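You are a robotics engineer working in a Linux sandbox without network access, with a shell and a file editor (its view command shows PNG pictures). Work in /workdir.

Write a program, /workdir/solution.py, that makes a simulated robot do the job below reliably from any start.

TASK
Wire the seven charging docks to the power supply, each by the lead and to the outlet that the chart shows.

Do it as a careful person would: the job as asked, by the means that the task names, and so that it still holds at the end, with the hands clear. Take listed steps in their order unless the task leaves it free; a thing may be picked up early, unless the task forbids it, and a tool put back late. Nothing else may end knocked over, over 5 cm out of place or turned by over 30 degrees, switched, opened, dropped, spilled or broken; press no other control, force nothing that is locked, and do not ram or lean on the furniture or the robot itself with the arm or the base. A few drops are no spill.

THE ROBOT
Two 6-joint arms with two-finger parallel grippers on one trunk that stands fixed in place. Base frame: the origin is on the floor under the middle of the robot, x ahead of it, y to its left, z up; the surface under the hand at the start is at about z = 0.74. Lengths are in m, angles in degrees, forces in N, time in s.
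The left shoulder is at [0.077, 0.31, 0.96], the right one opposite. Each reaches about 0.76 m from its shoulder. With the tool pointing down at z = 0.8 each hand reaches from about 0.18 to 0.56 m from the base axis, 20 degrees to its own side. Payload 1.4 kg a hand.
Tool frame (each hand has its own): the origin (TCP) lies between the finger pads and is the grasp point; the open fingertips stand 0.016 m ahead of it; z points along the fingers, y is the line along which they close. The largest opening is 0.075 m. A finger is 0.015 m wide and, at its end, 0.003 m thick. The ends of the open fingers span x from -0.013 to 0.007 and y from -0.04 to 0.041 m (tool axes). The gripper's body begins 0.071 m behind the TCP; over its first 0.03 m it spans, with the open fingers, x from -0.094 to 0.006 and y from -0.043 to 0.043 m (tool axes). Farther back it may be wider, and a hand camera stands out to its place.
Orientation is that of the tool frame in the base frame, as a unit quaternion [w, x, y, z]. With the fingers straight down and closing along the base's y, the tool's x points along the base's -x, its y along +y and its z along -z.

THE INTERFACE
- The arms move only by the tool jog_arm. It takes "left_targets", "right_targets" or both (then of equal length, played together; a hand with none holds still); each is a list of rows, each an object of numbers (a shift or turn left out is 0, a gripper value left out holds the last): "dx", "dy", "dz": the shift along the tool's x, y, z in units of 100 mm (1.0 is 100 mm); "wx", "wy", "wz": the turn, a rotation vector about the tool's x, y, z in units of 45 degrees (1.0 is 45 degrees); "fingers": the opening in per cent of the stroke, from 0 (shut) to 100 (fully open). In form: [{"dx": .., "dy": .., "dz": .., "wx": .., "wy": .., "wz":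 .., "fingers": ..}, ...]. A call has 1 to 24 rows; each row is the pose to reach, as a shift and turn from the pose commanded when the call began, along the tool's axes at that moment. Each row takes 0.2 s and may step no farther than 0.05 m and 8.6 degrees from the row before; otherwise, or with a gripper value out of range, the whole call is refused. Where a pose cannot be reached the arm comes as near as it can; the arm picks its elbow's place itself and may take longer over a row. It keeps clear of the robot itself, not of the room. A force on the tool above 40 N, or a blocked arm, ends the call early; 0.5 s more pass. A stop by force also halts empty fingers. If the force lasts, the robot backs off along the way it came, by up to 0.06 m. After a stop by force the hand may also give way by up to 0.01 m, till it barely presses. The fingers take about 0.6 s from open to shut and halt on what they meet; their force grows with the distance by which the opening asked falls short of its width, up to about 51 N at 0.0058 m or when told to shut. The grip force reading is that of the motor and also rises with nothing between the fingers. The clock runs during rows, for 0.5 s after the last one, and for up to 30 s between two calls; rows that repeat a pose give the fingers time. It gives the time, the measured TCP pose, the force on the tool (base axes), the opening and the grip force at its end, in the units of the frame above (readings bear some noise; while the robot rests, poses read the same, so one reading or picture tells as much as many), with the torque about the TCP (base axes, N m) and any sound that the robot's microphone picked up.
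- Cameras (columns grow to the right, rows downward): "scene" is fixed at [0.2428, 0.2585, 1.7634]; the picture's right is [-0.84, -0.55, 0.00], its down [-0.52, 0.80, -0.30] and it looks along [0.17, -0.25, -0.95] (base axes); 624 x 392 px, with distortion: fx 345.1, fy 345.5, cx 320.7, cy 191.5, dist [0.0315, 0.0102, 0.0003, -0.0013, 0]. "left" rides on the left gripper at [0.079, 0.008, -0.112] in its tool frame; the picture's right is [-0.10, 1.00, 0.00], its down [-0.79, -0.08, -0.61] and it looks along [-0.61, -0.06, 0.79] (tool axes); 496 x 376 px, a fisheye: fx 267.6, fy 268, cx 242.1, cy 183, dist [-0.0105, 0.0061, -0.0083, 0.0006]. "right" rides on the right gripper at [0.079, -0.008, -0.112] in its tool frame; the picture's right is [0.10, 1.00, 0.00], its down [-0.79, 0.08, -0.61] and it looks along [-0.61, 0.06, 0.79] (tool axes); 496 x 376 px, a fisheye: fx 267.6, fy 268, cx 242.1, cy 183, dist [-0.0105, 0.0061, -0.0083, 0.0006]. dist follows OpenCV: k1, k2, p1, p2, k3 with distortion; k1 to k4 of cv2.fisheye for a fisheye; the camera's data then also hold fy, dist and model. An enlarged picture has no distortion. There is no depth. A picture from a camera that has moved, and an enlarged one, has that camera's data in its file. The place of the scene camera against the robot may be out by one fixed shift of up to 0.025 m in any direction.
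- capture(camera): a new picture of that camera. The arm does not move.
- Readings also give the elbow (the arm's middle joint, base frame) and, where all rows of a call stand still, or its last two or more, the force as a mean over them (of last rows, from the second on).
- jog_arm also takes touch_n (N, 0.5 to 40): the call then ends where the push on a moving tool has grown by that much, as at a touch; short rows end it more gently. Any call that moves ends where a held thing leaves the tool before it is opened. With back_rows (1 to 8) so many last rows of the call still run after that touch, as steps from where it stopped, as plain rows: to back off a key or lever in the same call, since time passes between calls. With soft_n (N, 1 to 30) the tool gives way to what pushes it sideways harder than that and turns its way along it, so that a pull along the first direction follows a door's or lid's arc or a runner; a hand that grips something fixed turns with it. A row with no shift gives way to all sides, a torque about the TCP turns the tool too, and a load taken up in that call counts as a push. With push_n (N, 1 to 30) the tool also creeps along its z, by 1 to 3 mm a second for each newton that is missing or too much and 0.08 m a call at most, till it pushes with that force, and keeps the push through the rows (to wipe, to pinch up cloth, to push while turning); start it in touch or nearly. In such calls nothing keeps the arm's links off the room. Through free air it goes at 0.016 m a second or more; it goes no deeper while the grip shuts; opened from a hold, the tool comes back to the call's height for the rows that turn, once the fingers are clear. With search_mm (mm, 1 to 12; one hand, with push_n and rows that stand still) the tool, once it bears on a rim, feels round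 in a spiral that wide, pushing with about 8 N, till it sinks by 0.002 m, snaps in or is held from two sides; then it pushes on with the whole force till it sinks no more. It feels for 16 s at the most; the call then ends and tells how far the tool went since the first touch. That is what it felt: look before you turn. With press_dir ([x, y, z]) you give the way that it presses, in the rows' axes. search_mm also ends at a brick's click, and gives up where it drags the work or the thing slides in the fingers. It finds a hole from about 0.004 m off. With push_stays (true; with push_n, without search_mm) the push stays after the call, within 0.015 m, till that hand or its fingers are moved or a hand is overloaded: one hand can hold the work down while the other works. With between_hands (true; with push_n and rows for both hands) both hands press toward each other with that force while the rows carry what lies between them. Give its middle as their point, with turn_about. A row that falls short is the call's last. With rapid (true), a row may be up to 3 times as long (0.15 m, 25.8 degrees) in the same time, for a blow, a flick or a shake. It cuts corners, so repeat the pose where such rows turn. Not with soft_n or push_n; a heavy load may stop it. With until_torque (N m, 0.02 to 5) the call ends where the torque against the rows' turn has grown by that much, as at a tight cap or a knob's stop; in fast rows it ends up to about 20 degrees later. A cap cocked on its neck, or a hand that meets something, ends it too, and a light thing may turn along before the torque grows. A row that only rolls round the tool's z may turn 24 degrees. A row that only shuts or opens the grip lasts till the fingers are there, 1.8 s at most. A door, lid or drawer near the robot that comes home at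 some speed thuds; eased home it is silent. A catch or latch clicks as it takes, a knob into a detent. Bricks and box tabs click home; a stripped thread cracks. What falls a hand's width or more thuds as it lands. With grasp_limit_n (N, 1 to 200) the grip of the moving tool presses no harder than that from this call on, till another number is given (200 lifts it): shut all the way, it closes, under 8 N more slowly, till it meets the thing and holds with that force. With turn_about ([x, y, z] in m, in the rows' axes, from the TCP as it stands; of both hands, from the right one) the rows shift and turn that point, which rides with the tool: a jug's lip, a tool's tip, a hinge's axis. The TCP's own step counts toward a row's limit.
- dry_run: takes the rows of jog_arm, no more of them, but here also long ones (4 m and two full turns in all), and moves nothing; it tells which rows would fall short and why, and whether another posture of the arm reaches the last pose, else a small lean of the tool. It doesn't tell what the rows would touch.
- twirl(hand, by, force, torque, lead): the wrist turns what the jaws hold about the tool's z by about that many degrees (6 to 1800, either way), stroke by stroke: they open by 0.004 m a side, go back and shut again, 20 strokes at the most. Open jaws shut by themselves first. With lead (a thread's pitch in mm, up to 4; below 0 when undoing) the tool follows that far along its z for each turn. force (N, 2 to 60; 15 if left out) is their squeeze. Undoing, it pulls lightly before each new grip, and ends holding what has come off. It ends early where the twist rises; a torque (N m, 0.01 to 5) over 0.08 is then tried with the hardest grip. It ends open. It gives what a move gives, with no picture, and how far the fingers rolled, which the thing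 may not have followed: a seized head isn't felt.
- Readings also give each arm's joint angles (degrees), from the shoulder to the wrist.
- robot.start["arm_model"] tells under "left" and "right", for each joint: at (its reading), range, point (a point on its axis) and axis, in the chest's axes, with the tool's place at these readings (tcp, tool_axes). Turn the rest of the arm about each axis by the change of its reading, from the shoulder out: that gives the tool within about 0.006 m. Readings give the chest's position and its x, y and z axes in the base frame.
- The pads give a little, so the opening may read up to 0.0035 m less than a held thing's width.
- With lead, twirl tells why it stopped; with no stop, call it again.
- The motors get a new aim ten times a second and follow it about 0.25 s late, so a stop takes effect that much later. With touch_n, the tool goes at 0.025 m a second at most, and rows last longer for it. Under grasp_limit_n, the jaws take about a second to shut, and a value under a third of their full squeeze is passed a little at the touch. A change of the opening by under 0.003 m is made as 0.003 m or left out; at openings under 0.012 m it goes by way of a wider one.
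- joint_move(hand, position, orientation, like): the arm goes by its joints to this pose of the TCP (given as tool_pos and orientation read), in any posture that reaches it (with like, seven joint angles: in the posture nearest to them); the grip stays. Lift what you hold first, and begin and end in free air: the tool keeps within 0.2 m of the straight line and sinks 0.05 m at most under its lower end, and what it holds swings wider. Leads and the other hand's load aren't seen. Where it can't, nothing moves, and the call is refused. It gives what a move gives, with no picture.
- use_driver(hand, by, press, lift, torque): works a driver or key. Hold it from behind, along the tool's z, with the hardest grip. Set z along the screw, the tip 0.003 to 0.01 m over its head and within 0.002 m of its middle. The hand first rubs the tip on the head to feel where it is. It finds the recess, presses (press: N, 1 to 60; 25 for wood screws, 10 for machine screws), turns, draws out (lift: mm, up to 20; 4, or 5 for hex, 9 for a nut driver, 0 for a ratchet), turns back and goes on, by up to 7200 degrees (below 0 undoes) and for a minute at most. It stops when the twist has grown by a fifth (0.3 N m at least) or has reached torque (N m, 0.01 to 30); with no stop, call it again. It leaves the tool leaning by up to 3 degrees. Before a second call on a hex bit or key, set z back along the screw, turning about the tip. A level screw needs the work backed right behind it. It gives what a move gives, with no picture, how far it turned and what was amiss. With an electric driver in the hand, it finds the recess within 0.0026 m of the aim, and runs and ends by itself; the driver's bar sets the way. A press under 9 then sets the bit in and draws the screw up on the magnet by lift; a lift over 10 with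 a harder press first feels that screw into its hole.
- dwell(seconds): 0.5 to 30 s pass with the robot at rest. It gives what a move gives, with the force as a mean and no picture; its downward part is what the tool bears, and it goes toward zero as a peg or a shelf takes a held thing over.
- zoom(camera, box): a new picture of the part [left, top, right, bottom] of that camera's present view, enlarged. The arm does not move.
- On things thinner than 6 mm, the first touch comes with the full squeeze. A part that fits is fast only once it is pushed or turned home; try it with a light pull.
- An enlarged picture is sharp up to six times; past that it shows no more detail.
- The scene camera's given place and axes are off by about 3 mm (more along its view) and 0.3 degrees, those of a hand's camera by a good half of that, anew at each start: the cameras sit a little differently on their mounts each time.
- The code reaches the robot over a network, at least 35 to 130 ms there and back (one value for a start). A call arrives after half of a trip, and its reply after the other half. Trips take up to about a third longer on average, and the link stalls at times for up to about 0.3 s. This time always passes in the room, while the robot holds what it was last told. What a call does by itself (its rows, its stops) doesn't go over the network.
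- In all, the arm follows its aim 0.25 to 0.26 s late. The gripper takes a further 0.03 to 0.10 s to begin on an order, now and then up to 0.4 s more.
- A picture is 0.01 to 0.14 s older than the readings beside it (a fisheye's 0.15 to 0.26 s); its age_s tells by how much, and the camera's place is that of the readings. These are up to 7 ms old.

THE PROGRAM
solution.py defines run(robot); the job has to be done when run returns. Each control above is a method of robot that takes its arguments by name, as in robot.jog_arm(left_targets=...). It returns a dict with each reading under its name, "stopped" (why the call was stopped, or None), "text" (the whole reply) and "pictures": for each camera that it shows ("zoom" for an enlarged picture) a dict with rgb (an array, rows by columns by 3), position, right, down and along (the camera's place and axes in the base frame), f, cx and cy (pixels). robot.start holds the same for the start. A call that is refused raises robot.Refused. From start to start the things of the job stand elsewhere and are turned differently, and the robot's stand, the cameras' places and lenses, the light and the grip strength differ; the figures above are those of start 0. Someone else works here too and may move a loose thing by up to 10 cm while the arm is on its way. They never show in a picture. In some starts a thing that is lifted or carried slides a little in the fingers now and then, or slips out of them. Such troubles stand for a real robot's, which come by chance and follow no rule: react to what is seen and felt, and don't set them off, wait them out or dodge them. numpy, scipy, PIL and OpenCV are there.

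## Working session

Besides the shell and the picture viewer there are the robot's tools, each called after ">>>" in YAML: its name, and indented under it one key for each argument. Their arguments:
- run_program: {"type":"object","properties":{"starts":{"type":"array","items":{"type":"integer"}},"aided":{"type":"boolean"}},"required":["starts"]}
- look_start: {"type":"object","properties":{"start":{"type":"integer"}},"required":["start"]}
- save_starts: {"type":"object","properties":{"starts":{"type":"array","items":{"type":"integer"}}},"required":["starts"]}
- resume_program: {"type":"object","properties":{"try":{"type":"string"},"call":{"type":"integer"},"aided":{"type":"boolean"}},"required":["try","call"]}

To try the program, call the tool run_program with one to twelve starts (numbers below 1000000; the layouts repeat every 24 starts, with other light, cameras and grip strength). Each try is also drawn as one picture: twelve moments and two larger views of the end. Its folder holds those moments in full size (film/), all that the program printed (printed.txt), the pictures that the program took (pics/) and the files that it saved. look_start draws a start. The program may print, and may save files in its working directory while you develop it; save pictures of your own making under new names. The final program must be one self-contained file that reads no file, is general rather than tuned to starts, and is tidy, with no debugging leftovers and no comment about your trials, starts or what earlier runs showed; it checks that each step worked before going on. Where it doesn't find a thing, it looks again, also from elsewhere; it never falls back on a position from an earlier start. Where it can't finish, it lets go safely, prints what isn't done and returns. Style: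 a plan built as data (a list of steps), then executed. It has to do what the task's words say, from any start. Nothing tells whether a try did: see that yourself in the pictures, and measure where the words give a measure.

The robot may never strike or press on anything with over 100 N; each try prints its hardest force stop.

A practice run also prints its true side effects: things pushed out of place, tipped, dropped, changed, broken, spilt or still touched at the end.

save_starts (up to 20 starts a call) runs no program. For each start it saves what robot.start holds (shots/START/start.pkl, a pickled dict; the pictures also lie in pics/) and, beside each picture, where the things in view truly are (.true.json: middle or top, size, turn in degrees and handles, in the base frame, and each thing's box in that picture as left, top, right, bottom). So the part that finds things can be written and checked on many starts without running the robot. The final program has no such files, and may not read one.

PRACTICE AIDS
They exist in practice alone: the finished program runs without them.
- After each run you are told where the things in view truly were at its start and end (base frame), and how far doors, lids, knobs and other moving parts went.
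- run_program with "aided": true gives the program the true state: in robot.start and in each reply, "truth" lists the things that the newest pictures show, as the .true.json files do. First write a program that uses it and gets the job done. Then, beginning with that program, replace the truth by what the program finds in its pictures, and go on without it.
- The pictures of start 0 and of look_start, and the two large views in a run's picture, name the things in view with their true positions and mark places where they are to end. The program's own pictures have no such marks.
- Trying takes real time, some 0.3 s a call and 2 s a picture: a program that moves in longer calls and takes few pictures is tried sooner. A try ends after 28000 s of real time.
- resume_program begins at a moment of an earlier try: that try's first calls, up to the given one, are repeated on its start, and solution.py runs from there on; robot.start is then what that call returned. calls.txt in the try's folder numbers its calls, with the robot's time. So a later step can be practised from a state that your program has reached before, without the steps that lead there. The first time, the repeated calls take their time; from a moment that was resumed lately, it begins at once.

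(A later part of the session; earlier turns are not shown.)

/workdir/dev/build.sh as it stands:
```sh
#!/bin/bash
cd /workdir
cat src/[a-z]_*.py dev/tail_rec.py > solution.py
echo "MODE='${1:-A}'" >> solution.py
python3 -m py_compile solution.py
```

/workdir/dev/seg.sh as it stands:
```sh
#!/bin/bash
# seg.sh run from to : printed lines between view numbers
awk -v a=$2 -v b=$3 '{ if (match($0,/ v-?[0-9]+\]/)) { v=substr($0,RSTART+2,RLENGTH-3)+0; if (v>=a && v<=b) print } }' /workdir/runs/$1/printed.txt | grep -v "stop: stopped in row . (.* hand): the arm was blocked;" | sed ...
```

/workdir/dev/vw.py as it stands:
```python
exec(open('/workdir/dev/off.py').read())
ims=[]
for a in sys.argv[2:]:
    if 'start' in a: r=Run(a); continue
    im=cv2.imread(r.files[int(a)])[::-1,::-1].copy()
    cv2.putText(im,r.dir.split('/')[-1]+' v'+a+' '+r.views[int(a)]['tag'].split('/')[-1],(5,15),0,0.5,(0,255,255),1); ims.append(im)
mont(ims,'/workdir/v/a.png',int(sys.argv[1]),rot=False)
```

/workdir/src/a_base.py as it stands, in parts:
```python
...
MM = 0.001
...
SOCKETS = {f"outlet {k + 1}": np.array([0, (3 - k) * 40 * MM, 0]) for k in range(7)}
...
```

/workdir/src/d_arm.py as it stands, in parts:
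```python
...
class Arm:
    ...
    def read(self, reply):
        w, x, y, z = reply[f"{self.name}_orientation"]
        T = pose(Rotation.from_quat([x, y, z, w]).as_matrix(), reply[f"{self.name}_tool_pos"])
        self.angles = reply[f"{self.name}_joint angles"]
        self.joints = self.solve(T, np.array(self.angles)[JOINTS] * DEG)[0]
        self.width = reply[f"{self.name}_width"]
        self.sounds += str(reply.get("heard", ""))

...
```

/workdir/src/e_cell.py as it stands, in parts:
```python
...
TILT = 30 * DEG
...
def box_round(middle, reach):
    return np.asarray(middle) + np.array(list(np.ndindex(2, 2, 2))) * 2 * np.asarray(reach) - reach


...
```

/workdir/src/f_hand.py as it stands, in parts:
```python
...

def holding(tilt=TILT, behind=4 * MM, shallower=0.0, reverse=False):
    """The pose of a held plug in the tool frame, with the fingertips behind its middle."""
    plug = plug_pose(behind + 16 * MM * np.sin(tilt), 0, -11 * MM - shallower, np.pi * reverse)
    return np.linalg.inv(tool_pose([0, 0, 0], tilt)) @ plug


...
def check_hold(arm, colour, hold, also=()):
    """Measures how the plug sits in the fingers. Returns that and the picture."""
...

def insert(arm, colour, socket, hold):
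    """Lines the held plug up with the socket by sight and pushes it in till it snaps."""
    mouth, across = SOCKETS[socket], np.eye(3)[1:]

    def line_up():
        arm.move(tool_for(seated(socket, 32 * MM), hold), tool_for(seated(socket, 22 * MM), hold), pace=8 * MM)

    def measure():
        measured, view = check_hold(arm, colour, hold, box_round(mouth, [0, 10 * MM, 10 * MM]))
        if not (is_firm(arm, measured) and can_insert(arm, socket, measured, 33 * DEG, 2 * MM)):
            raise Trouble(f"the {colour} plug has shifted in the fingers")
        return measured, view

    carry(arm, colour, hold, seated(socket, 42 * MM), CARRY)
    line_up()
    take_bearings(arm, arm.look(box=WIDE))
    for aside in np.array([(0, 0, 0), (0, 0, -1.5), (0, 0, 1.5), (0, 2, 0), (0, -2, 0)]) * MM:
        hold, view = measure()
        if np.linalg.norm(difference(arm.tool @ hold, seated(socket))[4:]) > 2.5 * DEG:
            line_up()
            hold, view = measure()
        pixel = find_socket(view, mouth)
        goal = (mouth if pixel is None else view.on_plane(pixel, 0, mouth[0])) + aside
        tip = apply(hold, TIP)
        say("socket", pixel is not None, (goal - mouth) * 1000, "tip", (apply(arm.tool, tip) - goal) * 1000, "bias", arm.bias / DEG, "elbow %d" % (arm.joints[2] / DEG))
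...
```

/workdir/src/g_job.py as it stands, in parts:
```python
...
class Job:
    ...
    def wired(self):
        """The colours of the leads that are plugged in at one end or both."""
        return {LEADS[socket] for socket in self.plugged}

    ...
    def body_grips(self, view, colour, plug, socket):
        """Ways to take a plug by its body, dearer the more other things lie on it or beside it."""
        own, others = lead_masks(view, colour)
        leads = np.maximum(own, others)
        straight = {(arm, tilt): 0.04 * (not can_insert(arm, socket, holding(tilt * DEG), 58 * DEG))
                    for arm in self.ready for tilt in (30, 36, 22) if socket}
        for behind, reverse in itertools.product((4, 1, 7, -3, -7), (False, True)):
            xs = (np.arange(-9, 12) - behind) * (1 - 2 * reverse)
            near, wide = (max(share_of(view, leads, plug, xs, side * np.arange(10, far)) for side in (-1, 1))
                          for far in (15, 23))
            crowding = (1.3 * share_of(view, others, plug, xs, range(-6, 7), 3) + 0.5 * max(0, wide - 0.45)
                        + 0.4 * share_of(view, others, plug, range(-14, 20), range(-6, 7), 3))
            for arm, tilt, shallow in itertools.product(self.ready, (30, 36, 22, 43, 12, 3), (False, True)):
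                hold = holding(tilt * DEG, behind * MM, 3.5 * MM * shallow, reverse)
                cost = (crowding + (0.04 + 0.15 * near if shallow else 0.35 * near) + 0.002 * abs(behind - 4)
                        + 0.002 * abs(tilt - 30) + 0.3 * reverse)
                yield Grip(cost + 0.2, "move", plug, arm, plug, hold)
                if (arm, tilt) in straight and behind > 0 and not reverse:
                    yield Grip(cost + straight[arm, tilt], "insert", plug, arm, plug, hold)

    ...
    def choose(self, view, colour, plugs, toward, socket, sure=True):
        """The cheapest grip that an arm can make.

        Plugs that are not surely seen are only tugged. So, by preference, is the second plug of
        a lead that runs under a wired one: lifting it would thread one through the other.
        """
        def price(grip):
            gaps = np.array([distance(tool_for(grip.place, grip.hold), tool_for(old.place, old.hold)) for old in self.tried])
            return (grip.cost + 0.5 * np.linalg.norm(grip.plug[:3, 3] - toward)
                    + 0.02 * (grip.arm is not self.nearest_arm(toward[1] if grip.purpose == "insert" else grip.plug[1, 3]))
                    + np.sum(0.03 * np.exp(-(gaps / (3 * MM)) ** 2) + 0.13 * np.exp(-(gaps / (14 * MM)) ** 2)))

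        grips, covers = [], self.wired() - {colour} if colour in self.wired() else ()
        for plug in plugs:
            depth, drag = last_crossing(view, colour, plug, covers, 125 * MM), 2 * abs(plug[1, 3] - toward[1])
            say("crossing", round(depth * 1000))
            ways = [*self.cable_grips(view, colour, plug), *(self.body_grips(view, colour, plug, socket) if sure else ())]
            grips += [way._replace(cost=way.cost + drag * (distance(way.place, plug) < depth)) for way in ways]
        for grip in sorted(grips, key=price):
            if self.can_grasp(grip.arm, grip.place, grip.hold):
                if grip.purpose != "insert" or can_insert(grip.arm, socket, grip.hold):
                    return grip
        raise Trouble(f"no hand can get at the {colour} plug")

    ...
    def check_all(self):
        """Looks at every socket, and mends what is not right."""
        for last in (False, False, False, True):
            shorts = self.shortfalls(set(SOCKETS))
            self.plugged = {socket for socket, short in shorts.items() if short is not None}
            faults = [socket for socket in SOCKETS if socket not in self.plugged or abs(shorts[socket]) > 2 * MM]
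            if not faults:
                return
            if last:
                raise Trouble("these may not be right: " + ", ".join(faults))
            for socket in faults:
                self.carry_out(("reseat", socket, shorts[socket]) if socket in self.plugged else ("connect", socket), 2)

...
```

View /workdir/v/a.png

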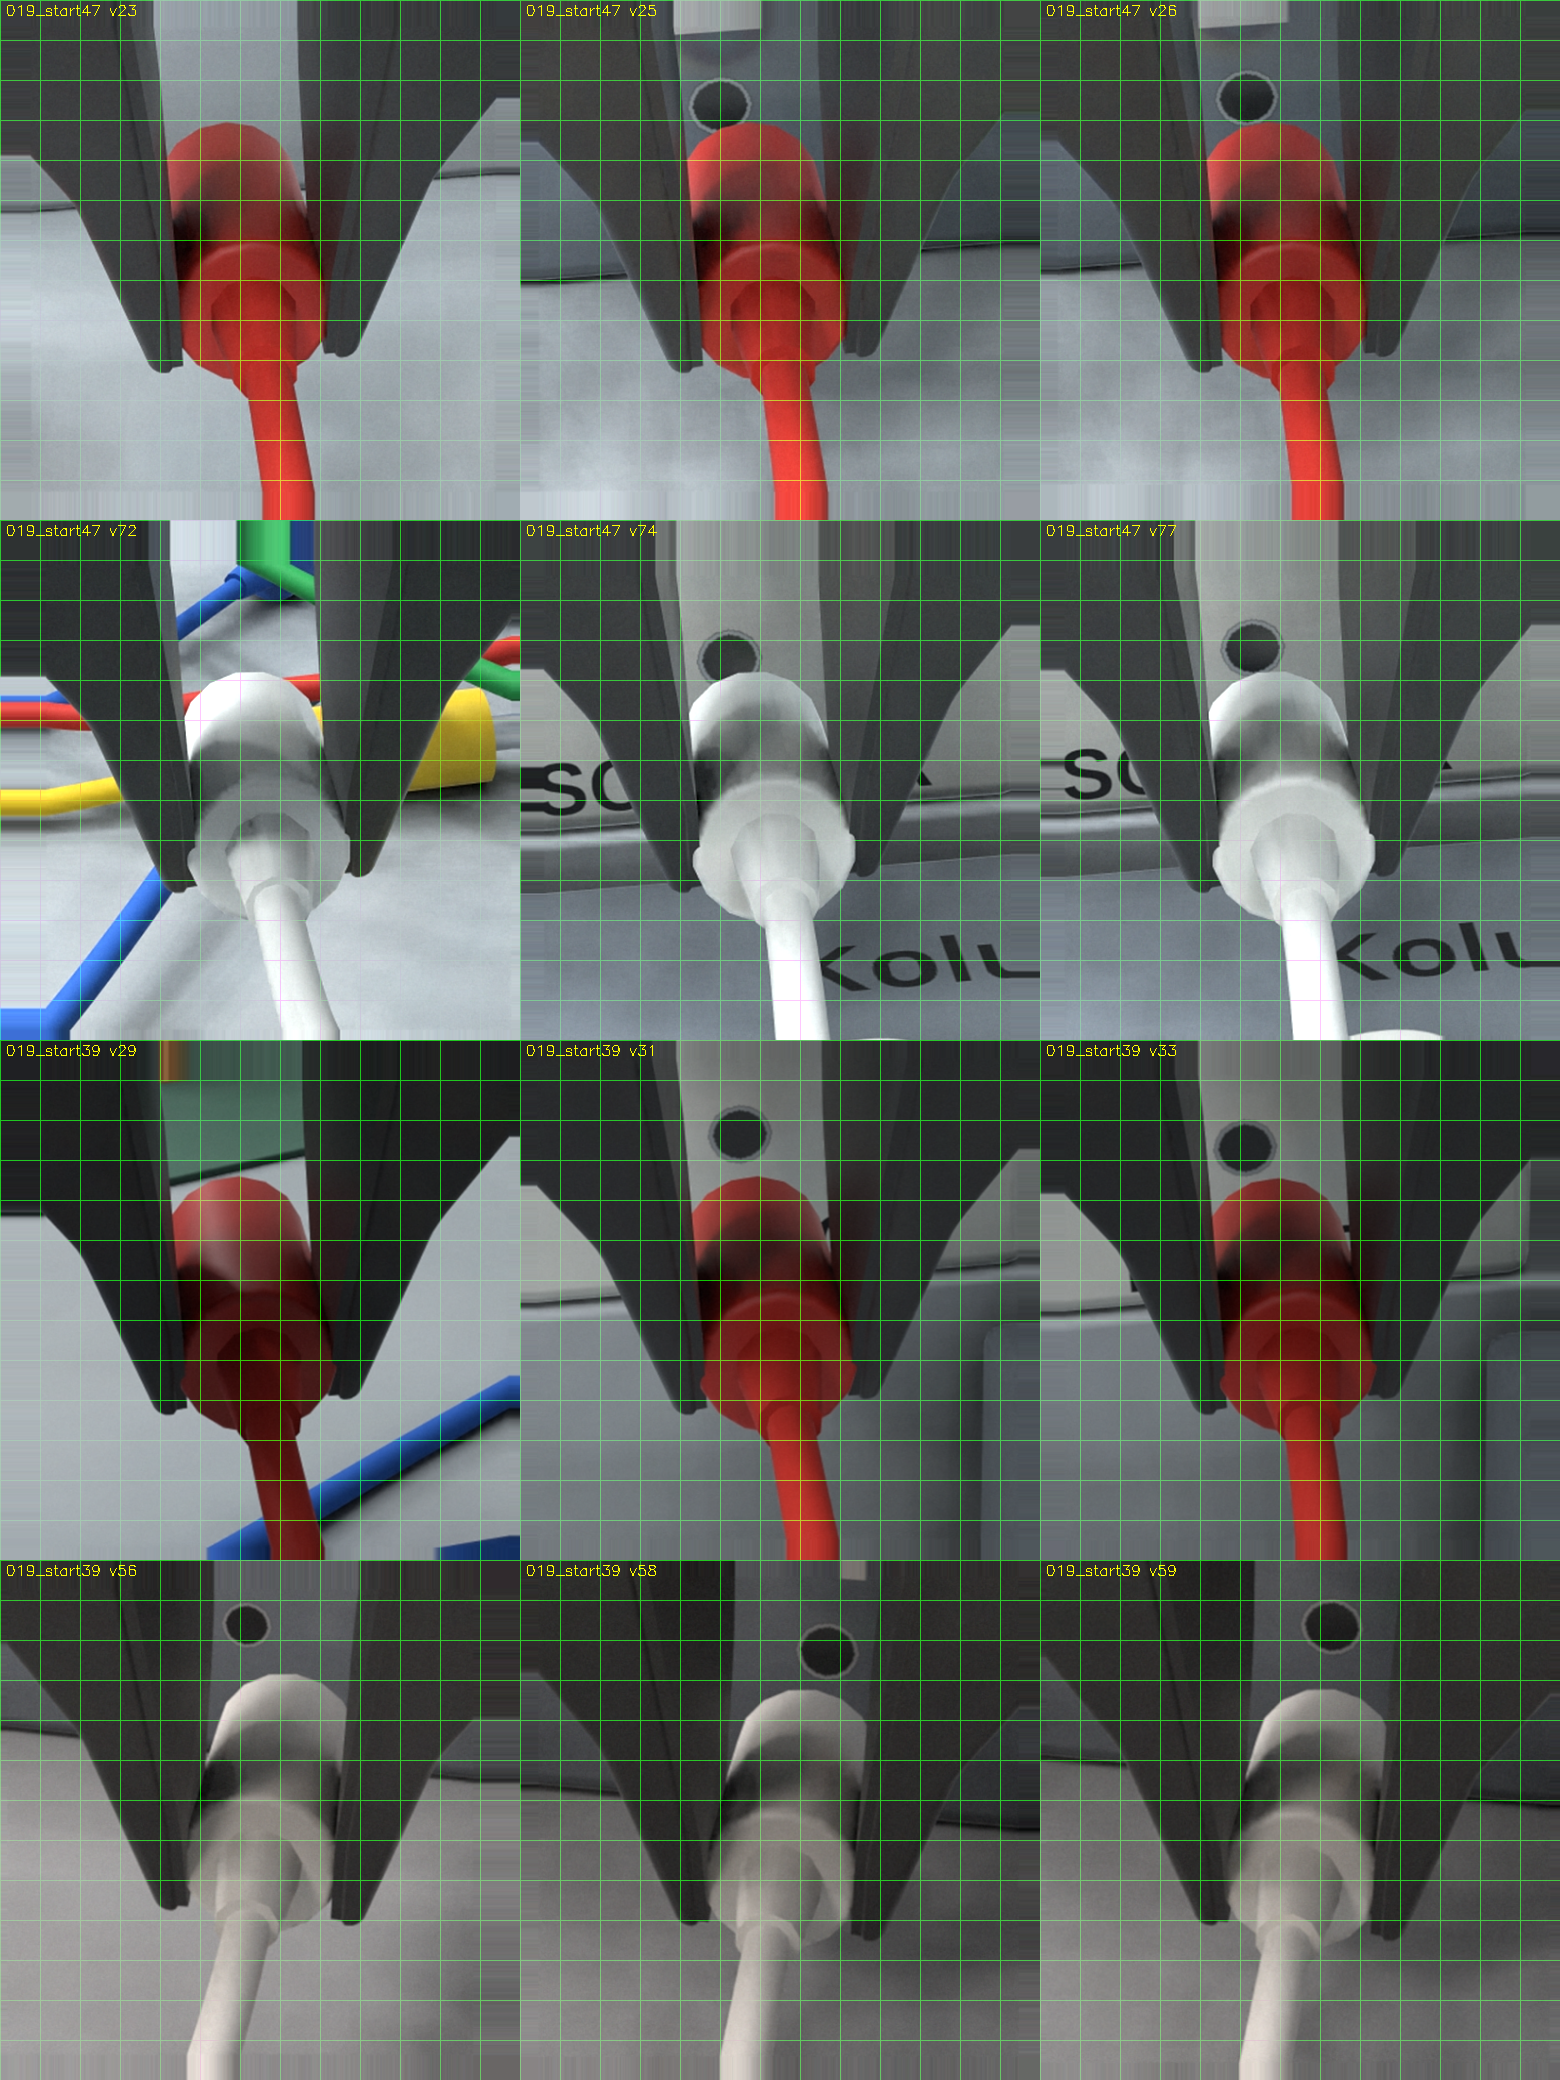

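```bash
cd /workdir; cat > dev/t37.py <<'P'
import sys; sys.argv=['x','016','017','018','019']
__name__='x'
exec(open('/workdir/dev/ins.py').read())
R=[r for r in rows if r['poke'] and r['n']==1]
ok=np.array([r['ok'] for r in R])
y=np.array([r['push'][0][0] for r in R]); y0=np.array([r['poke'][0] for r in R]); z0=np.array([r['poke'][2] for r in R])
d1=np.array([r['first'][9]-r['first'][6] for r in R]); d2=np.array([r['first'][6]-r['held'][6] for r in R])
d1z=np.array([r['first'][11]-r['first'][8] for r in R])
ex=np.array([-r['first'][9]-9 for r in R]); dock=np.array(['dock' in r['step'] for r in R])*1.; left=np.array([r['arm']=='left' for r in R])*1.
pit=np.array([r['held'][4]-r['want'][4] for r in R])
print('d1',d1.mean(),d1.std(),'d2',d2.mean(),d2.std(),np.corrcoef(d1,d2)[0,1])
for name,Y in(('push',y),('poke',y0),('pokez',z0)):
    A=np.c_[np.ones(len(R)),d1,d2,ex,dock,left,d1z,pit][ok]
    c,res,*_=np.linalg.lstsq(A,Y[ok],rcond=None); s=np.sqrt(res[0]/ok.sum())
    print(name,c.round(2),'+-',(s*np.sqrt(np.diag(np.linalg.inv(A.T@A)))).round(2),'res',s.round(2),'std',Y[ok].std().round(2))
print('fail d1',d1[~ok].round(1),'d2',d2[~ok].round(1), 'ex',ex[~ok].round(1))
for lo,hi in((-9,-3),(-3,-1.5),(-1.5,0),(0,1.5),(1.5,3),(3,9)):
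    k=(d1+d2>=lo)&(d1+d2<hi); print(lo,hi,k.sum(),(~ok[k]).sum())
P
python3 dev/t37.py
```

```text
d1 0.9428070175438596 1.5184941229238467 d2 0.131578947368421 0.667545883760216 0.4513100446960405
push [6.05 0.2  0.12 0.17 0.37 0.29 0.   0.16] +- [0.1  0.04 0.11 0.03 0.1  0.1  0.12 0.04] res 0.76 std 0.99
poke [4.09 0.05 0.5  0.18 0.18 0.5  0.46 0.2 ] +- [0.12 0.05 0.13 0.03 0.11 0.12 0.15 0.05] res 0.92 std 1.1
pokez [-1.19 -0.23  0.44 -0.01 -0.29  0.14  0.35  0.06] +- [0.18 0.07 0.18 0.05 0.16 0.17 0.21 0.07] res 1.3 std 1.34
fail d1 [ 1.   0.9  1.6  2.5  1.   2.2  0.9  1.6  2.7  0.3  3.4  0.5  3.3  1.9
  2.1  2.7 -1.3] d2 [ 1.3  0.3  0.3  1.   1.   0.1  1.1  0.7  0.6  1.   1.7  0.1  1.2 -0.1
  1.8  1.5  1.3] ex [ 2.2  0.3  1.5  0.4 -0.9  0.5  0.8  0.3 -0.2  4.5  1.  -0.3 -1.1 -2.3
  3.1  1.2  4. ]
-9 -3 1 0
-3 -1.5 23 0
-1.5 0 62 0
0 1.5 85 4
1.5 3 75 7
3 9 38 6
```

```bash
cd /workdir; python3 dev/sim1.py 2>&1 | sed -n 9p | sed 's/np.float64//g; s/), (/\n/g' | head -12; dev/seg.sh 019_start41 96 102 | grep -v "push\|stop" ; dev/seg.sh 019_start43 96 106 | grep -v "push\|stop"
```

```text
[(1, 22, (2.5
4.0), array([-6.6, -6.1])
1, 30, (6.2
8.1), array([-6.2, -5.9])
1, 43, (11.2
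11.2), array([-5.4, -4.8])
4, 22, (5.5
6.4), array([-9.6, -6.1])
4, 30, (9.2
9.2), array([-9.2, -5.9])
4, 43, (14.2
14.2), array([-8.4, -4.8])
[c488 v96] held (13.4 1.4 -15.6 h6.7 p1.1) 0.81 heel [-10.75 -0.16 -1.02] expected [-10.73 -0.14 -1.04] w 0.0133
[c488 v96] socket True [ 0. -1. 0.36] tip [-13.31 0.98 -0.68] bias [ 0.12 0.03 -0.26 -0.28 0.49 0.36] elbow 95
[c489 v96] near [-3.97 -0.47 0.09]
[c490 v96] poke [ 3.23 0.27 -0.08]
[c496 v96] ===== connect ('outlet 3',)
[c500 v97] survey left 177 blue(-120.4 153.8 -19.4 h-70.4 p-0.2) blue(-116.6 125.3 -18.6 h-33.6 p-4.5)
[c502 v98] crossing 0
[c502 v98] crossing 0
[c502 v98] choice insert left 0.06 (-119.2 153.6 -18.9 h-67.3 p-4.5) 2 place (-119.2 153.6 -18.9 h-67.3 p-4.5) hold (15.0 0.0 -11.0 h0.0 p0.0)
[c505 v99] hover (-119.0 151.5 -17.4 h-66.6 p-5.3) 1.00 (-120.0 154.3 -15.3 h-66.9 p-7.1) 1.00 (-122.2 160.1 -8.8 h-67.9 p-4.8) 0.42 (-119.1 151.8 -17.1 h-66.6 p-4.6) 0.9
[c507 v99] down 2.0 [ 2.35 -0.8 1.95]
[c508 v99] grip 0.0133
[c510 v100] held (11.9 -0.6 -13.2 h-0.0 p1.6) 0.63 heel [-9.2 0.55 -3.37] expected [-10.49 0. -3.63] w 0.0133
[c510 v100] fit True draped False
[c510 v100] draw out [-120. -30.]
[c511 v100] haul (-123.4 189.3 76.9 h-34.6 p12.0) strain 0.4 0.0134
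[c512 v100] haul (-120.1 192.2 128.5 h0.0 p30.1) strain 1.1 0.0134
[c513 v100] haul (-122.5 196.5 186.9 h0.7 p22.7) strain 0.4 0.0133
[c514 v100] haul (-122.0 197.0 236.1 h-0.2 p14.5) strain 0.2 0.0133
[c515 v100] haul (-121.2 197.7 290.8 h-0.6 p14.4) strain 0.5 0.0133
[c516 v100] haul (-122.4 194.8 354.0 h-0.2 p14.8) strain 0.4 0.0133
[c517 v100] haul (-124.4 198.5 410.3 h0.1 p23.0) strain 0.4 0.0133
[c518 v100] haul (-119.7 196.0 453.5 h-0.3 p29.5) strain 0.5 0.0133
[c519 v100] haul (-108.6 140.0 452.1 h-0.8 p36.5) strain 0.9 0.0133
[c520 v100] haul (-97.5 83.2 459.0 h0.0 p44.7) strain 1.2 0.0133
[c521 v100] haul (-85.5 26.7 456.0 h-1.3 p52.0) strain 0.8 0.0133
[c522 v100] haul (-74.3 -28.0 470.2 h1.6 p60.1) strain 1.6 0.0133
[c523 v100] haul (-72.5 -31.8 429.8 h2.4 p53.5) strain 0.5 0.0133
[c524 v100] haul (-74.0 -29.3 372.5 h0.8 p45.3) strain 0.1 0.0133
[c525 v100] haul (-113.9 -27.7 311.1 h-0.1 p30.1) strain 0.8 0.0133
[c526 v100] haul (-156.6 -30.2 251.4 h0.2 p15.2) strain 0.3 0.0133
[c527 v100] haul (-137.4 -11.7 203.0 h0.0 p9.8) strain 0.5 0.0133
[c528 v100] haul (-118.1 10.1 162.2 h0.1 p4.9) strain 0.1 0.0133
[c529 v100] haul (-96.3 29.1 122.5 h0.1 p0.5) strain 0.5 0.0133
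[c530 v100] haul (-56.8 40.6 84.0 h-0.2 p-1.4) strain 0.6 0.0133
[c531 v100] haul (-57.3 39.9 43.1 h0.1 p-1.5) strain 0.3 0.0133
[c532 v100] haul (-56.0 41.0 3.2 h-0.1 p-1.6) strain 0.3 0.0133
[c535 v102] held (11.3 -0.6 -13.2 h0.1 p2.1) 0.67 heel [-8.64 0.6 -3.38] expected [-9.2 0.55 -3.37] w 0.0133
[c535 v102] socket True [-0. 0.75 0.94] tip [-13.7 -1.37 -0.18] bias [-0.06 0.2 -0.42 -0.07 0.15 -0.04] elbow 80
[c539 v102] near [-8.39 -0.31 0.41]
[c540 v102] poke [ 5.36 -0.38 -1.57]
[c547 v102] ===== connect ('scrubber dock',)
[c514 v96] held (10.8 -1.3 -11.4 h-0.0 p1.1) 0.72 heel [-8.06 1.28 -5.29] expected [-8.28 1.34 -5.26] w 0.0133
[c514 v96] socket True [ 0. -0.56 0.21] tip [-13.13 1.16 -0.88] bias [ 0.01 -0.1 -0.23 -0.18 0.08 -0.04] elbow 97
[c516 v96] near [-4.93 0.54 0.16]
[c517 v96] poke [ 4.16 -0.16 -0.44]
[c524 v96] ===== connect ('outlet 3',)
[c526 v97] survey right 179 blue(-25.0 157.1 -18.9 h6.2 p-7.1) blue(-37.2 105.3 -18.5 h-29.8 p-1.8)
[c528 v98] crossing 0
[c528 v98] crossing 0
[c528 v98] choice insert right 0.00 (-19.9 154.7 -19.1 h7.4 p-1.2) 2 place (-19.9 154.7 -19.1 h7.4 p-1.2) hold (12.0 0.0 -11.0 h0.0 p0.0)
[c531 v99] hover (-16.1 156.0 -16.9 h7.3 p0.9) 1.00 (-19.8 155.3 -14.3 h7.5 p-1.6) 1.00 (-27.2 153.5 -9.5 h8.5 p-4.6) 0.63 (-17.0 155.8 -16.3 h7.3 p0.4) 1.00
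[c534 v99] down 2.3 [0.47 0.57 0.56]
[c535 v99] grip 0.0133
[c537 v100] held (11.7 -1.2 -11.2 h-0.5 p1.5) 0.74 heel [-9.07 1.08 -5.44] expected [-8.37 0. -5.3 ] w 0.0135
[c537 v100] fit True draped False
[c537 v100] draw out [-120. -30.]
[c538 v100] haul (-57.5 148.8 69.8 h4.3 p21.8) strain 1.1 0.0135
[c539 v100] haul (-65.9 148.3 127.2 h0.7 p44.5) strain 1.3 0.0135
[c540 v100] haul (-63.4 150.3 191.4 h-0.3 p45.0) strain 0.7 0.0135
[c541 v100] haul (-65.0 150.3 251.2 h0.0 p45.1) strain 0.4 0.0135
[c542 v100] haul (-63.9 149.5 302.9 h0.3 p44.8) strain 0.4 0.0135
[c543 v100] haul (-64.7 150.8 352.9 h1.3 p44.1) strain 1.3 0.0135
[c544 v100] haul (-64.4 149.8 393.9 h3.0 p43.0) strain 2.4 0.0135
[c545 v100] haul (-61.6 153.8 448.6 h1.2 p43.8) strain 2.6 0.0135
[c546 v100] haul (-68.4 92.8 469.5 h-1.2 p41.7) strain 0.2 0.0135
[c547 v100] haul (-70.4 33.6 460.3 h-0.3 p35.6) strain 0.5 0.0135
[c548 v100] haul (-74.5 -24.6 448.2 h0.7 p28.5) strain 1.5 0.0135
[c549 v100] haul (-71.5 -29.1 416.2 h-0.4 p17.1) strain 0.4 0.0135
[c550 v100] haul (-75.6 -30.7 363.5 h-0.2 p1.2) strain 0.2 0.0135
[c551 v100] haul (-103.2 -31.6 330.4 h-0.4 p1.6) strain 0.2 0.0135
[c552 v100] haul (-130.4 -30.0 289.5 h-0.2 p0.7) strain 0.2 0.0135
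[c553 v100] haul (-158.6 -30.5 249.9 h0.2 p0.3) strain 0.1 0.0135
[c554 v100] haul (-138.3 -10.4 203.9 h0.1 p-0.3) strain 0.1 0.0135
[c555 v100] haul (-118.9 9.3 161.9 h0.1 p-0.1) strain 0.3 0.0135
[c556 v100] haul (-98.4 29.5 118.0 h0.1 p-0.0) strain 0.1 0.0135
[c557 v100] haul (-54.8 41.8 80.9 h0.7 p-1.2) strain 0.3 0.0135
[c558 v100] haul (-56.7 42.5 41.9 h0.8 p-1.3) strain 0.0 0.0135
[c559 v100] haul (-54.3 40.5 1.8 h0.2 p-1.3) strain 0.0 0.0135
[c562 v102] held (11.0 -1.2 -10.8 h-0.2 p1.3) 0.76 heel [-8.36 1.18 -5.84] expected [-9.07 1.08 -5.44] w 0.0135
[c562 v102] socket True [ 0. -0.49 0.17] tip [-14.62 0.48 -1.03] bias [-0.06 0.07 -0.18 -0.25 0.09 -0.05] elbow 105
[c563 v102] near [-3.27 0.33 0.05]
[c564 v102] poke [ 4.51 -0.2 -0.37]
[c573 v102] ===== connect ('scrubber dock',)
[c575 v103] survey right -30 blue(-14.7 44.4 -17.2 h-19.9 p1.5)
[c577 v104] crossing 123
[c577 v104] choice tug right 0.80 (-14.7 44.4 -17.2 h-19.9 p1.5) 0 place (-57.7 88.1 -22.7 h-47.9 p0.0) hold (7.3 0.0 -9.9 h0.0 p10.0)
[c577 v104] tug blue (-110.0 80.0 -17.5 h-30.0 p0.0)
[c580 v105] cable -1.5 0.97
[c585 v105] down 8.4 [1.12 2.89 7.85]
[c586 v105] grip 0.0077
[c587 v105] haul (-61.4 99.0 -7.2 h-49.2 p-6.0) strain 2.1 0.0034
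[c588 v105] haul (-70.1 91.5 12.5 h-33.0 p-2.6) strain 9.1 0.0034
[c589 v105] TROUBLE the blue lead is snagged
[c594 v105] ===== connect ('scrubber dock',)
[c596 v106] survey right 25 blue(-84.6 110.5 -17.6 h147.2 p-1.5)
```

```bash
cd /workdir; python3 dev/vw.py 4 019_start41 97 98 100 103 019_start43 97 98 100 103 104 105 106 107
```

```text
(no output)
```

View /workdir/v/a.png

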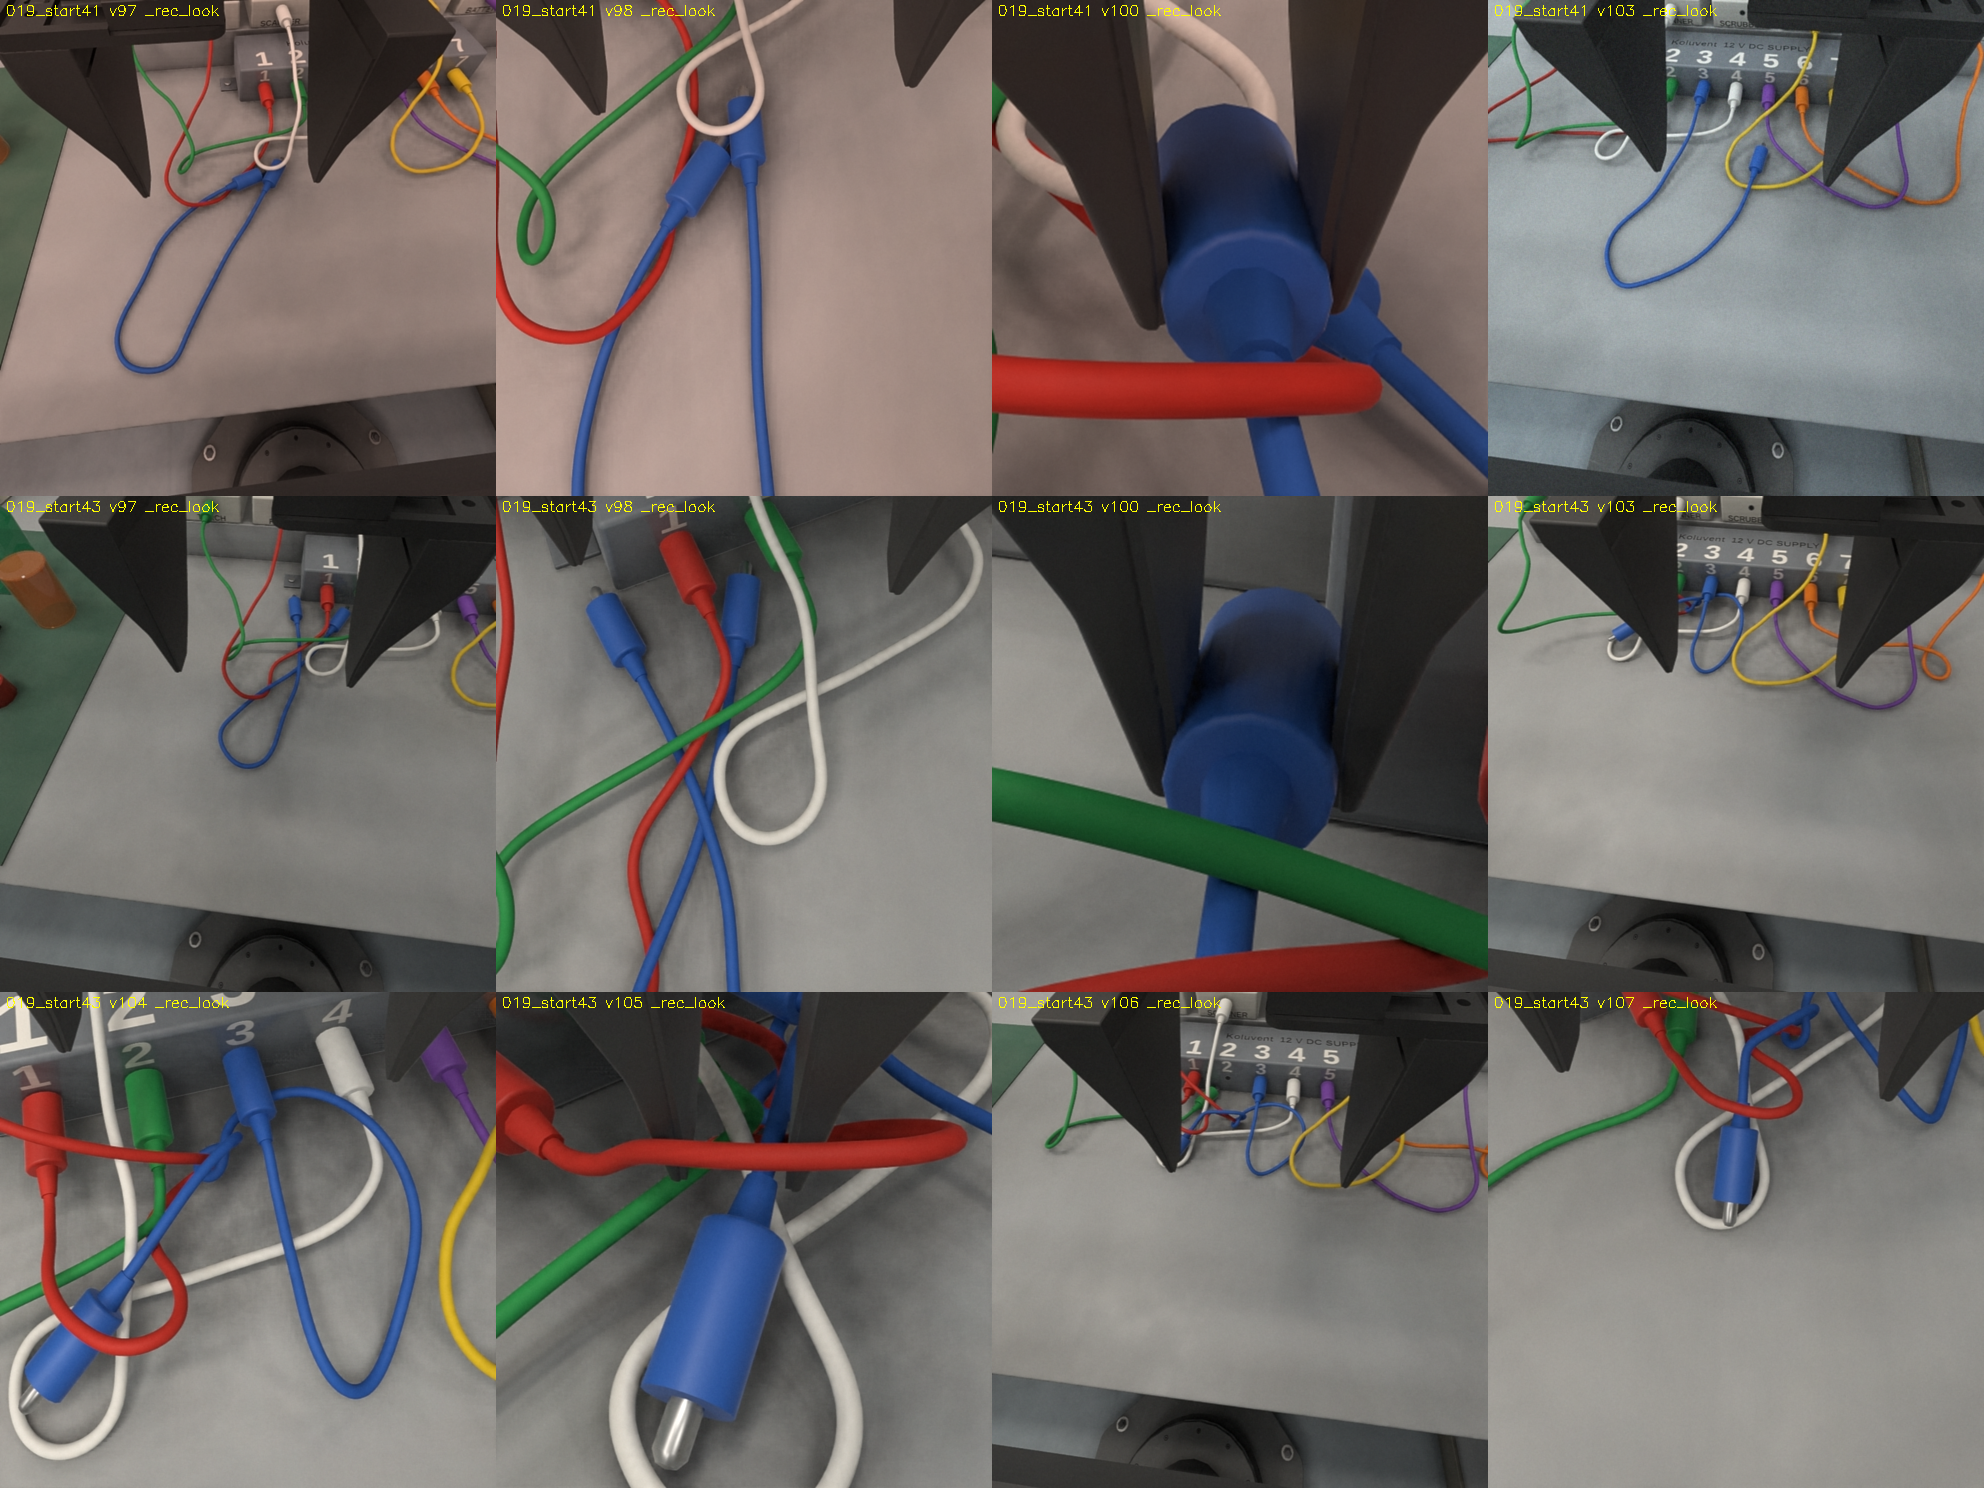

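```bash
cd /workdir; python3 - <<'P'
p='src/g_job.py'; s=open(p).read()
def rep(a,b):
    global s
    assert s.count(a)==1,(s.count(a),a)
    s=s.replace(a,b)
rep("grips, covers = [], self.wired() - {colour} if colour in self.wired() else ()","grips, covers = [], self.wired() - {colour}")
rep("""So, by preference, is the second plug of
        a lead that runs under a wired one: lifting it would thread one through the other.""","""So, by preference, is a plug whose cable
        runs under a wired lead: lifting it would thread one through the other.""")
rep("itertools.product((4, 1, 7, -3, -7), (False, True))","itertools.product((3, 1, 6, -3, -7), (False, True))")
rep("0.002 * abs(behind - 4)","0.002 * abs(behind - 3)")
rep("""abs(shorts[socket]) > 2 * MM]""","""abs(shorts[socket]) > tolerance]""")
rep("""        for last in (False, False, False, True):
""","""        for tolerance, last in ((1.3 * MM, False), (1.3 * MM, False), (1.6 * MM, False), (2 * MM, True)):
""")
open(p,'w').write(s)
p='src/f_hand.py'; s=open(p).read()
rep("def holding(tilt=TILT, behind=4 * MM,","def holding(tilt=TILT, behind=3 * MM,")
rep('''def insert(arm, colour, socket, hold):
    """Lines the held plug up with the socket by sight and pushes it in till it snaps."""
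    mouth, across = SOCKETS[socket], np.eye(3)[1:]
''','''def insert(arm, colour, socket, gripped):
    """Lines the held plug up with the socket by sight and pushes it in till it snaps."""
    mouth, across, hold = SOCKETS[socket], np.eye(3)[1:], gripped
''')
rep("check_hold(arm, colour, hold, box_round(mouth","check_hold(arm, colour, gripped, box_round(mouth")
rep("[(0, 0, 0), (0, 0, -1.5), (0, 0, 1.5), (0, 2, 0), (0, -2, 0)]","[(0, 0, -0.6), (0, 0, -2), (0, 0, 1), (0, 2, -1), (0, -2, -1)]")
open(p,'w').write(s)
P
dev/build.sh B
```

```text
(no output)
```

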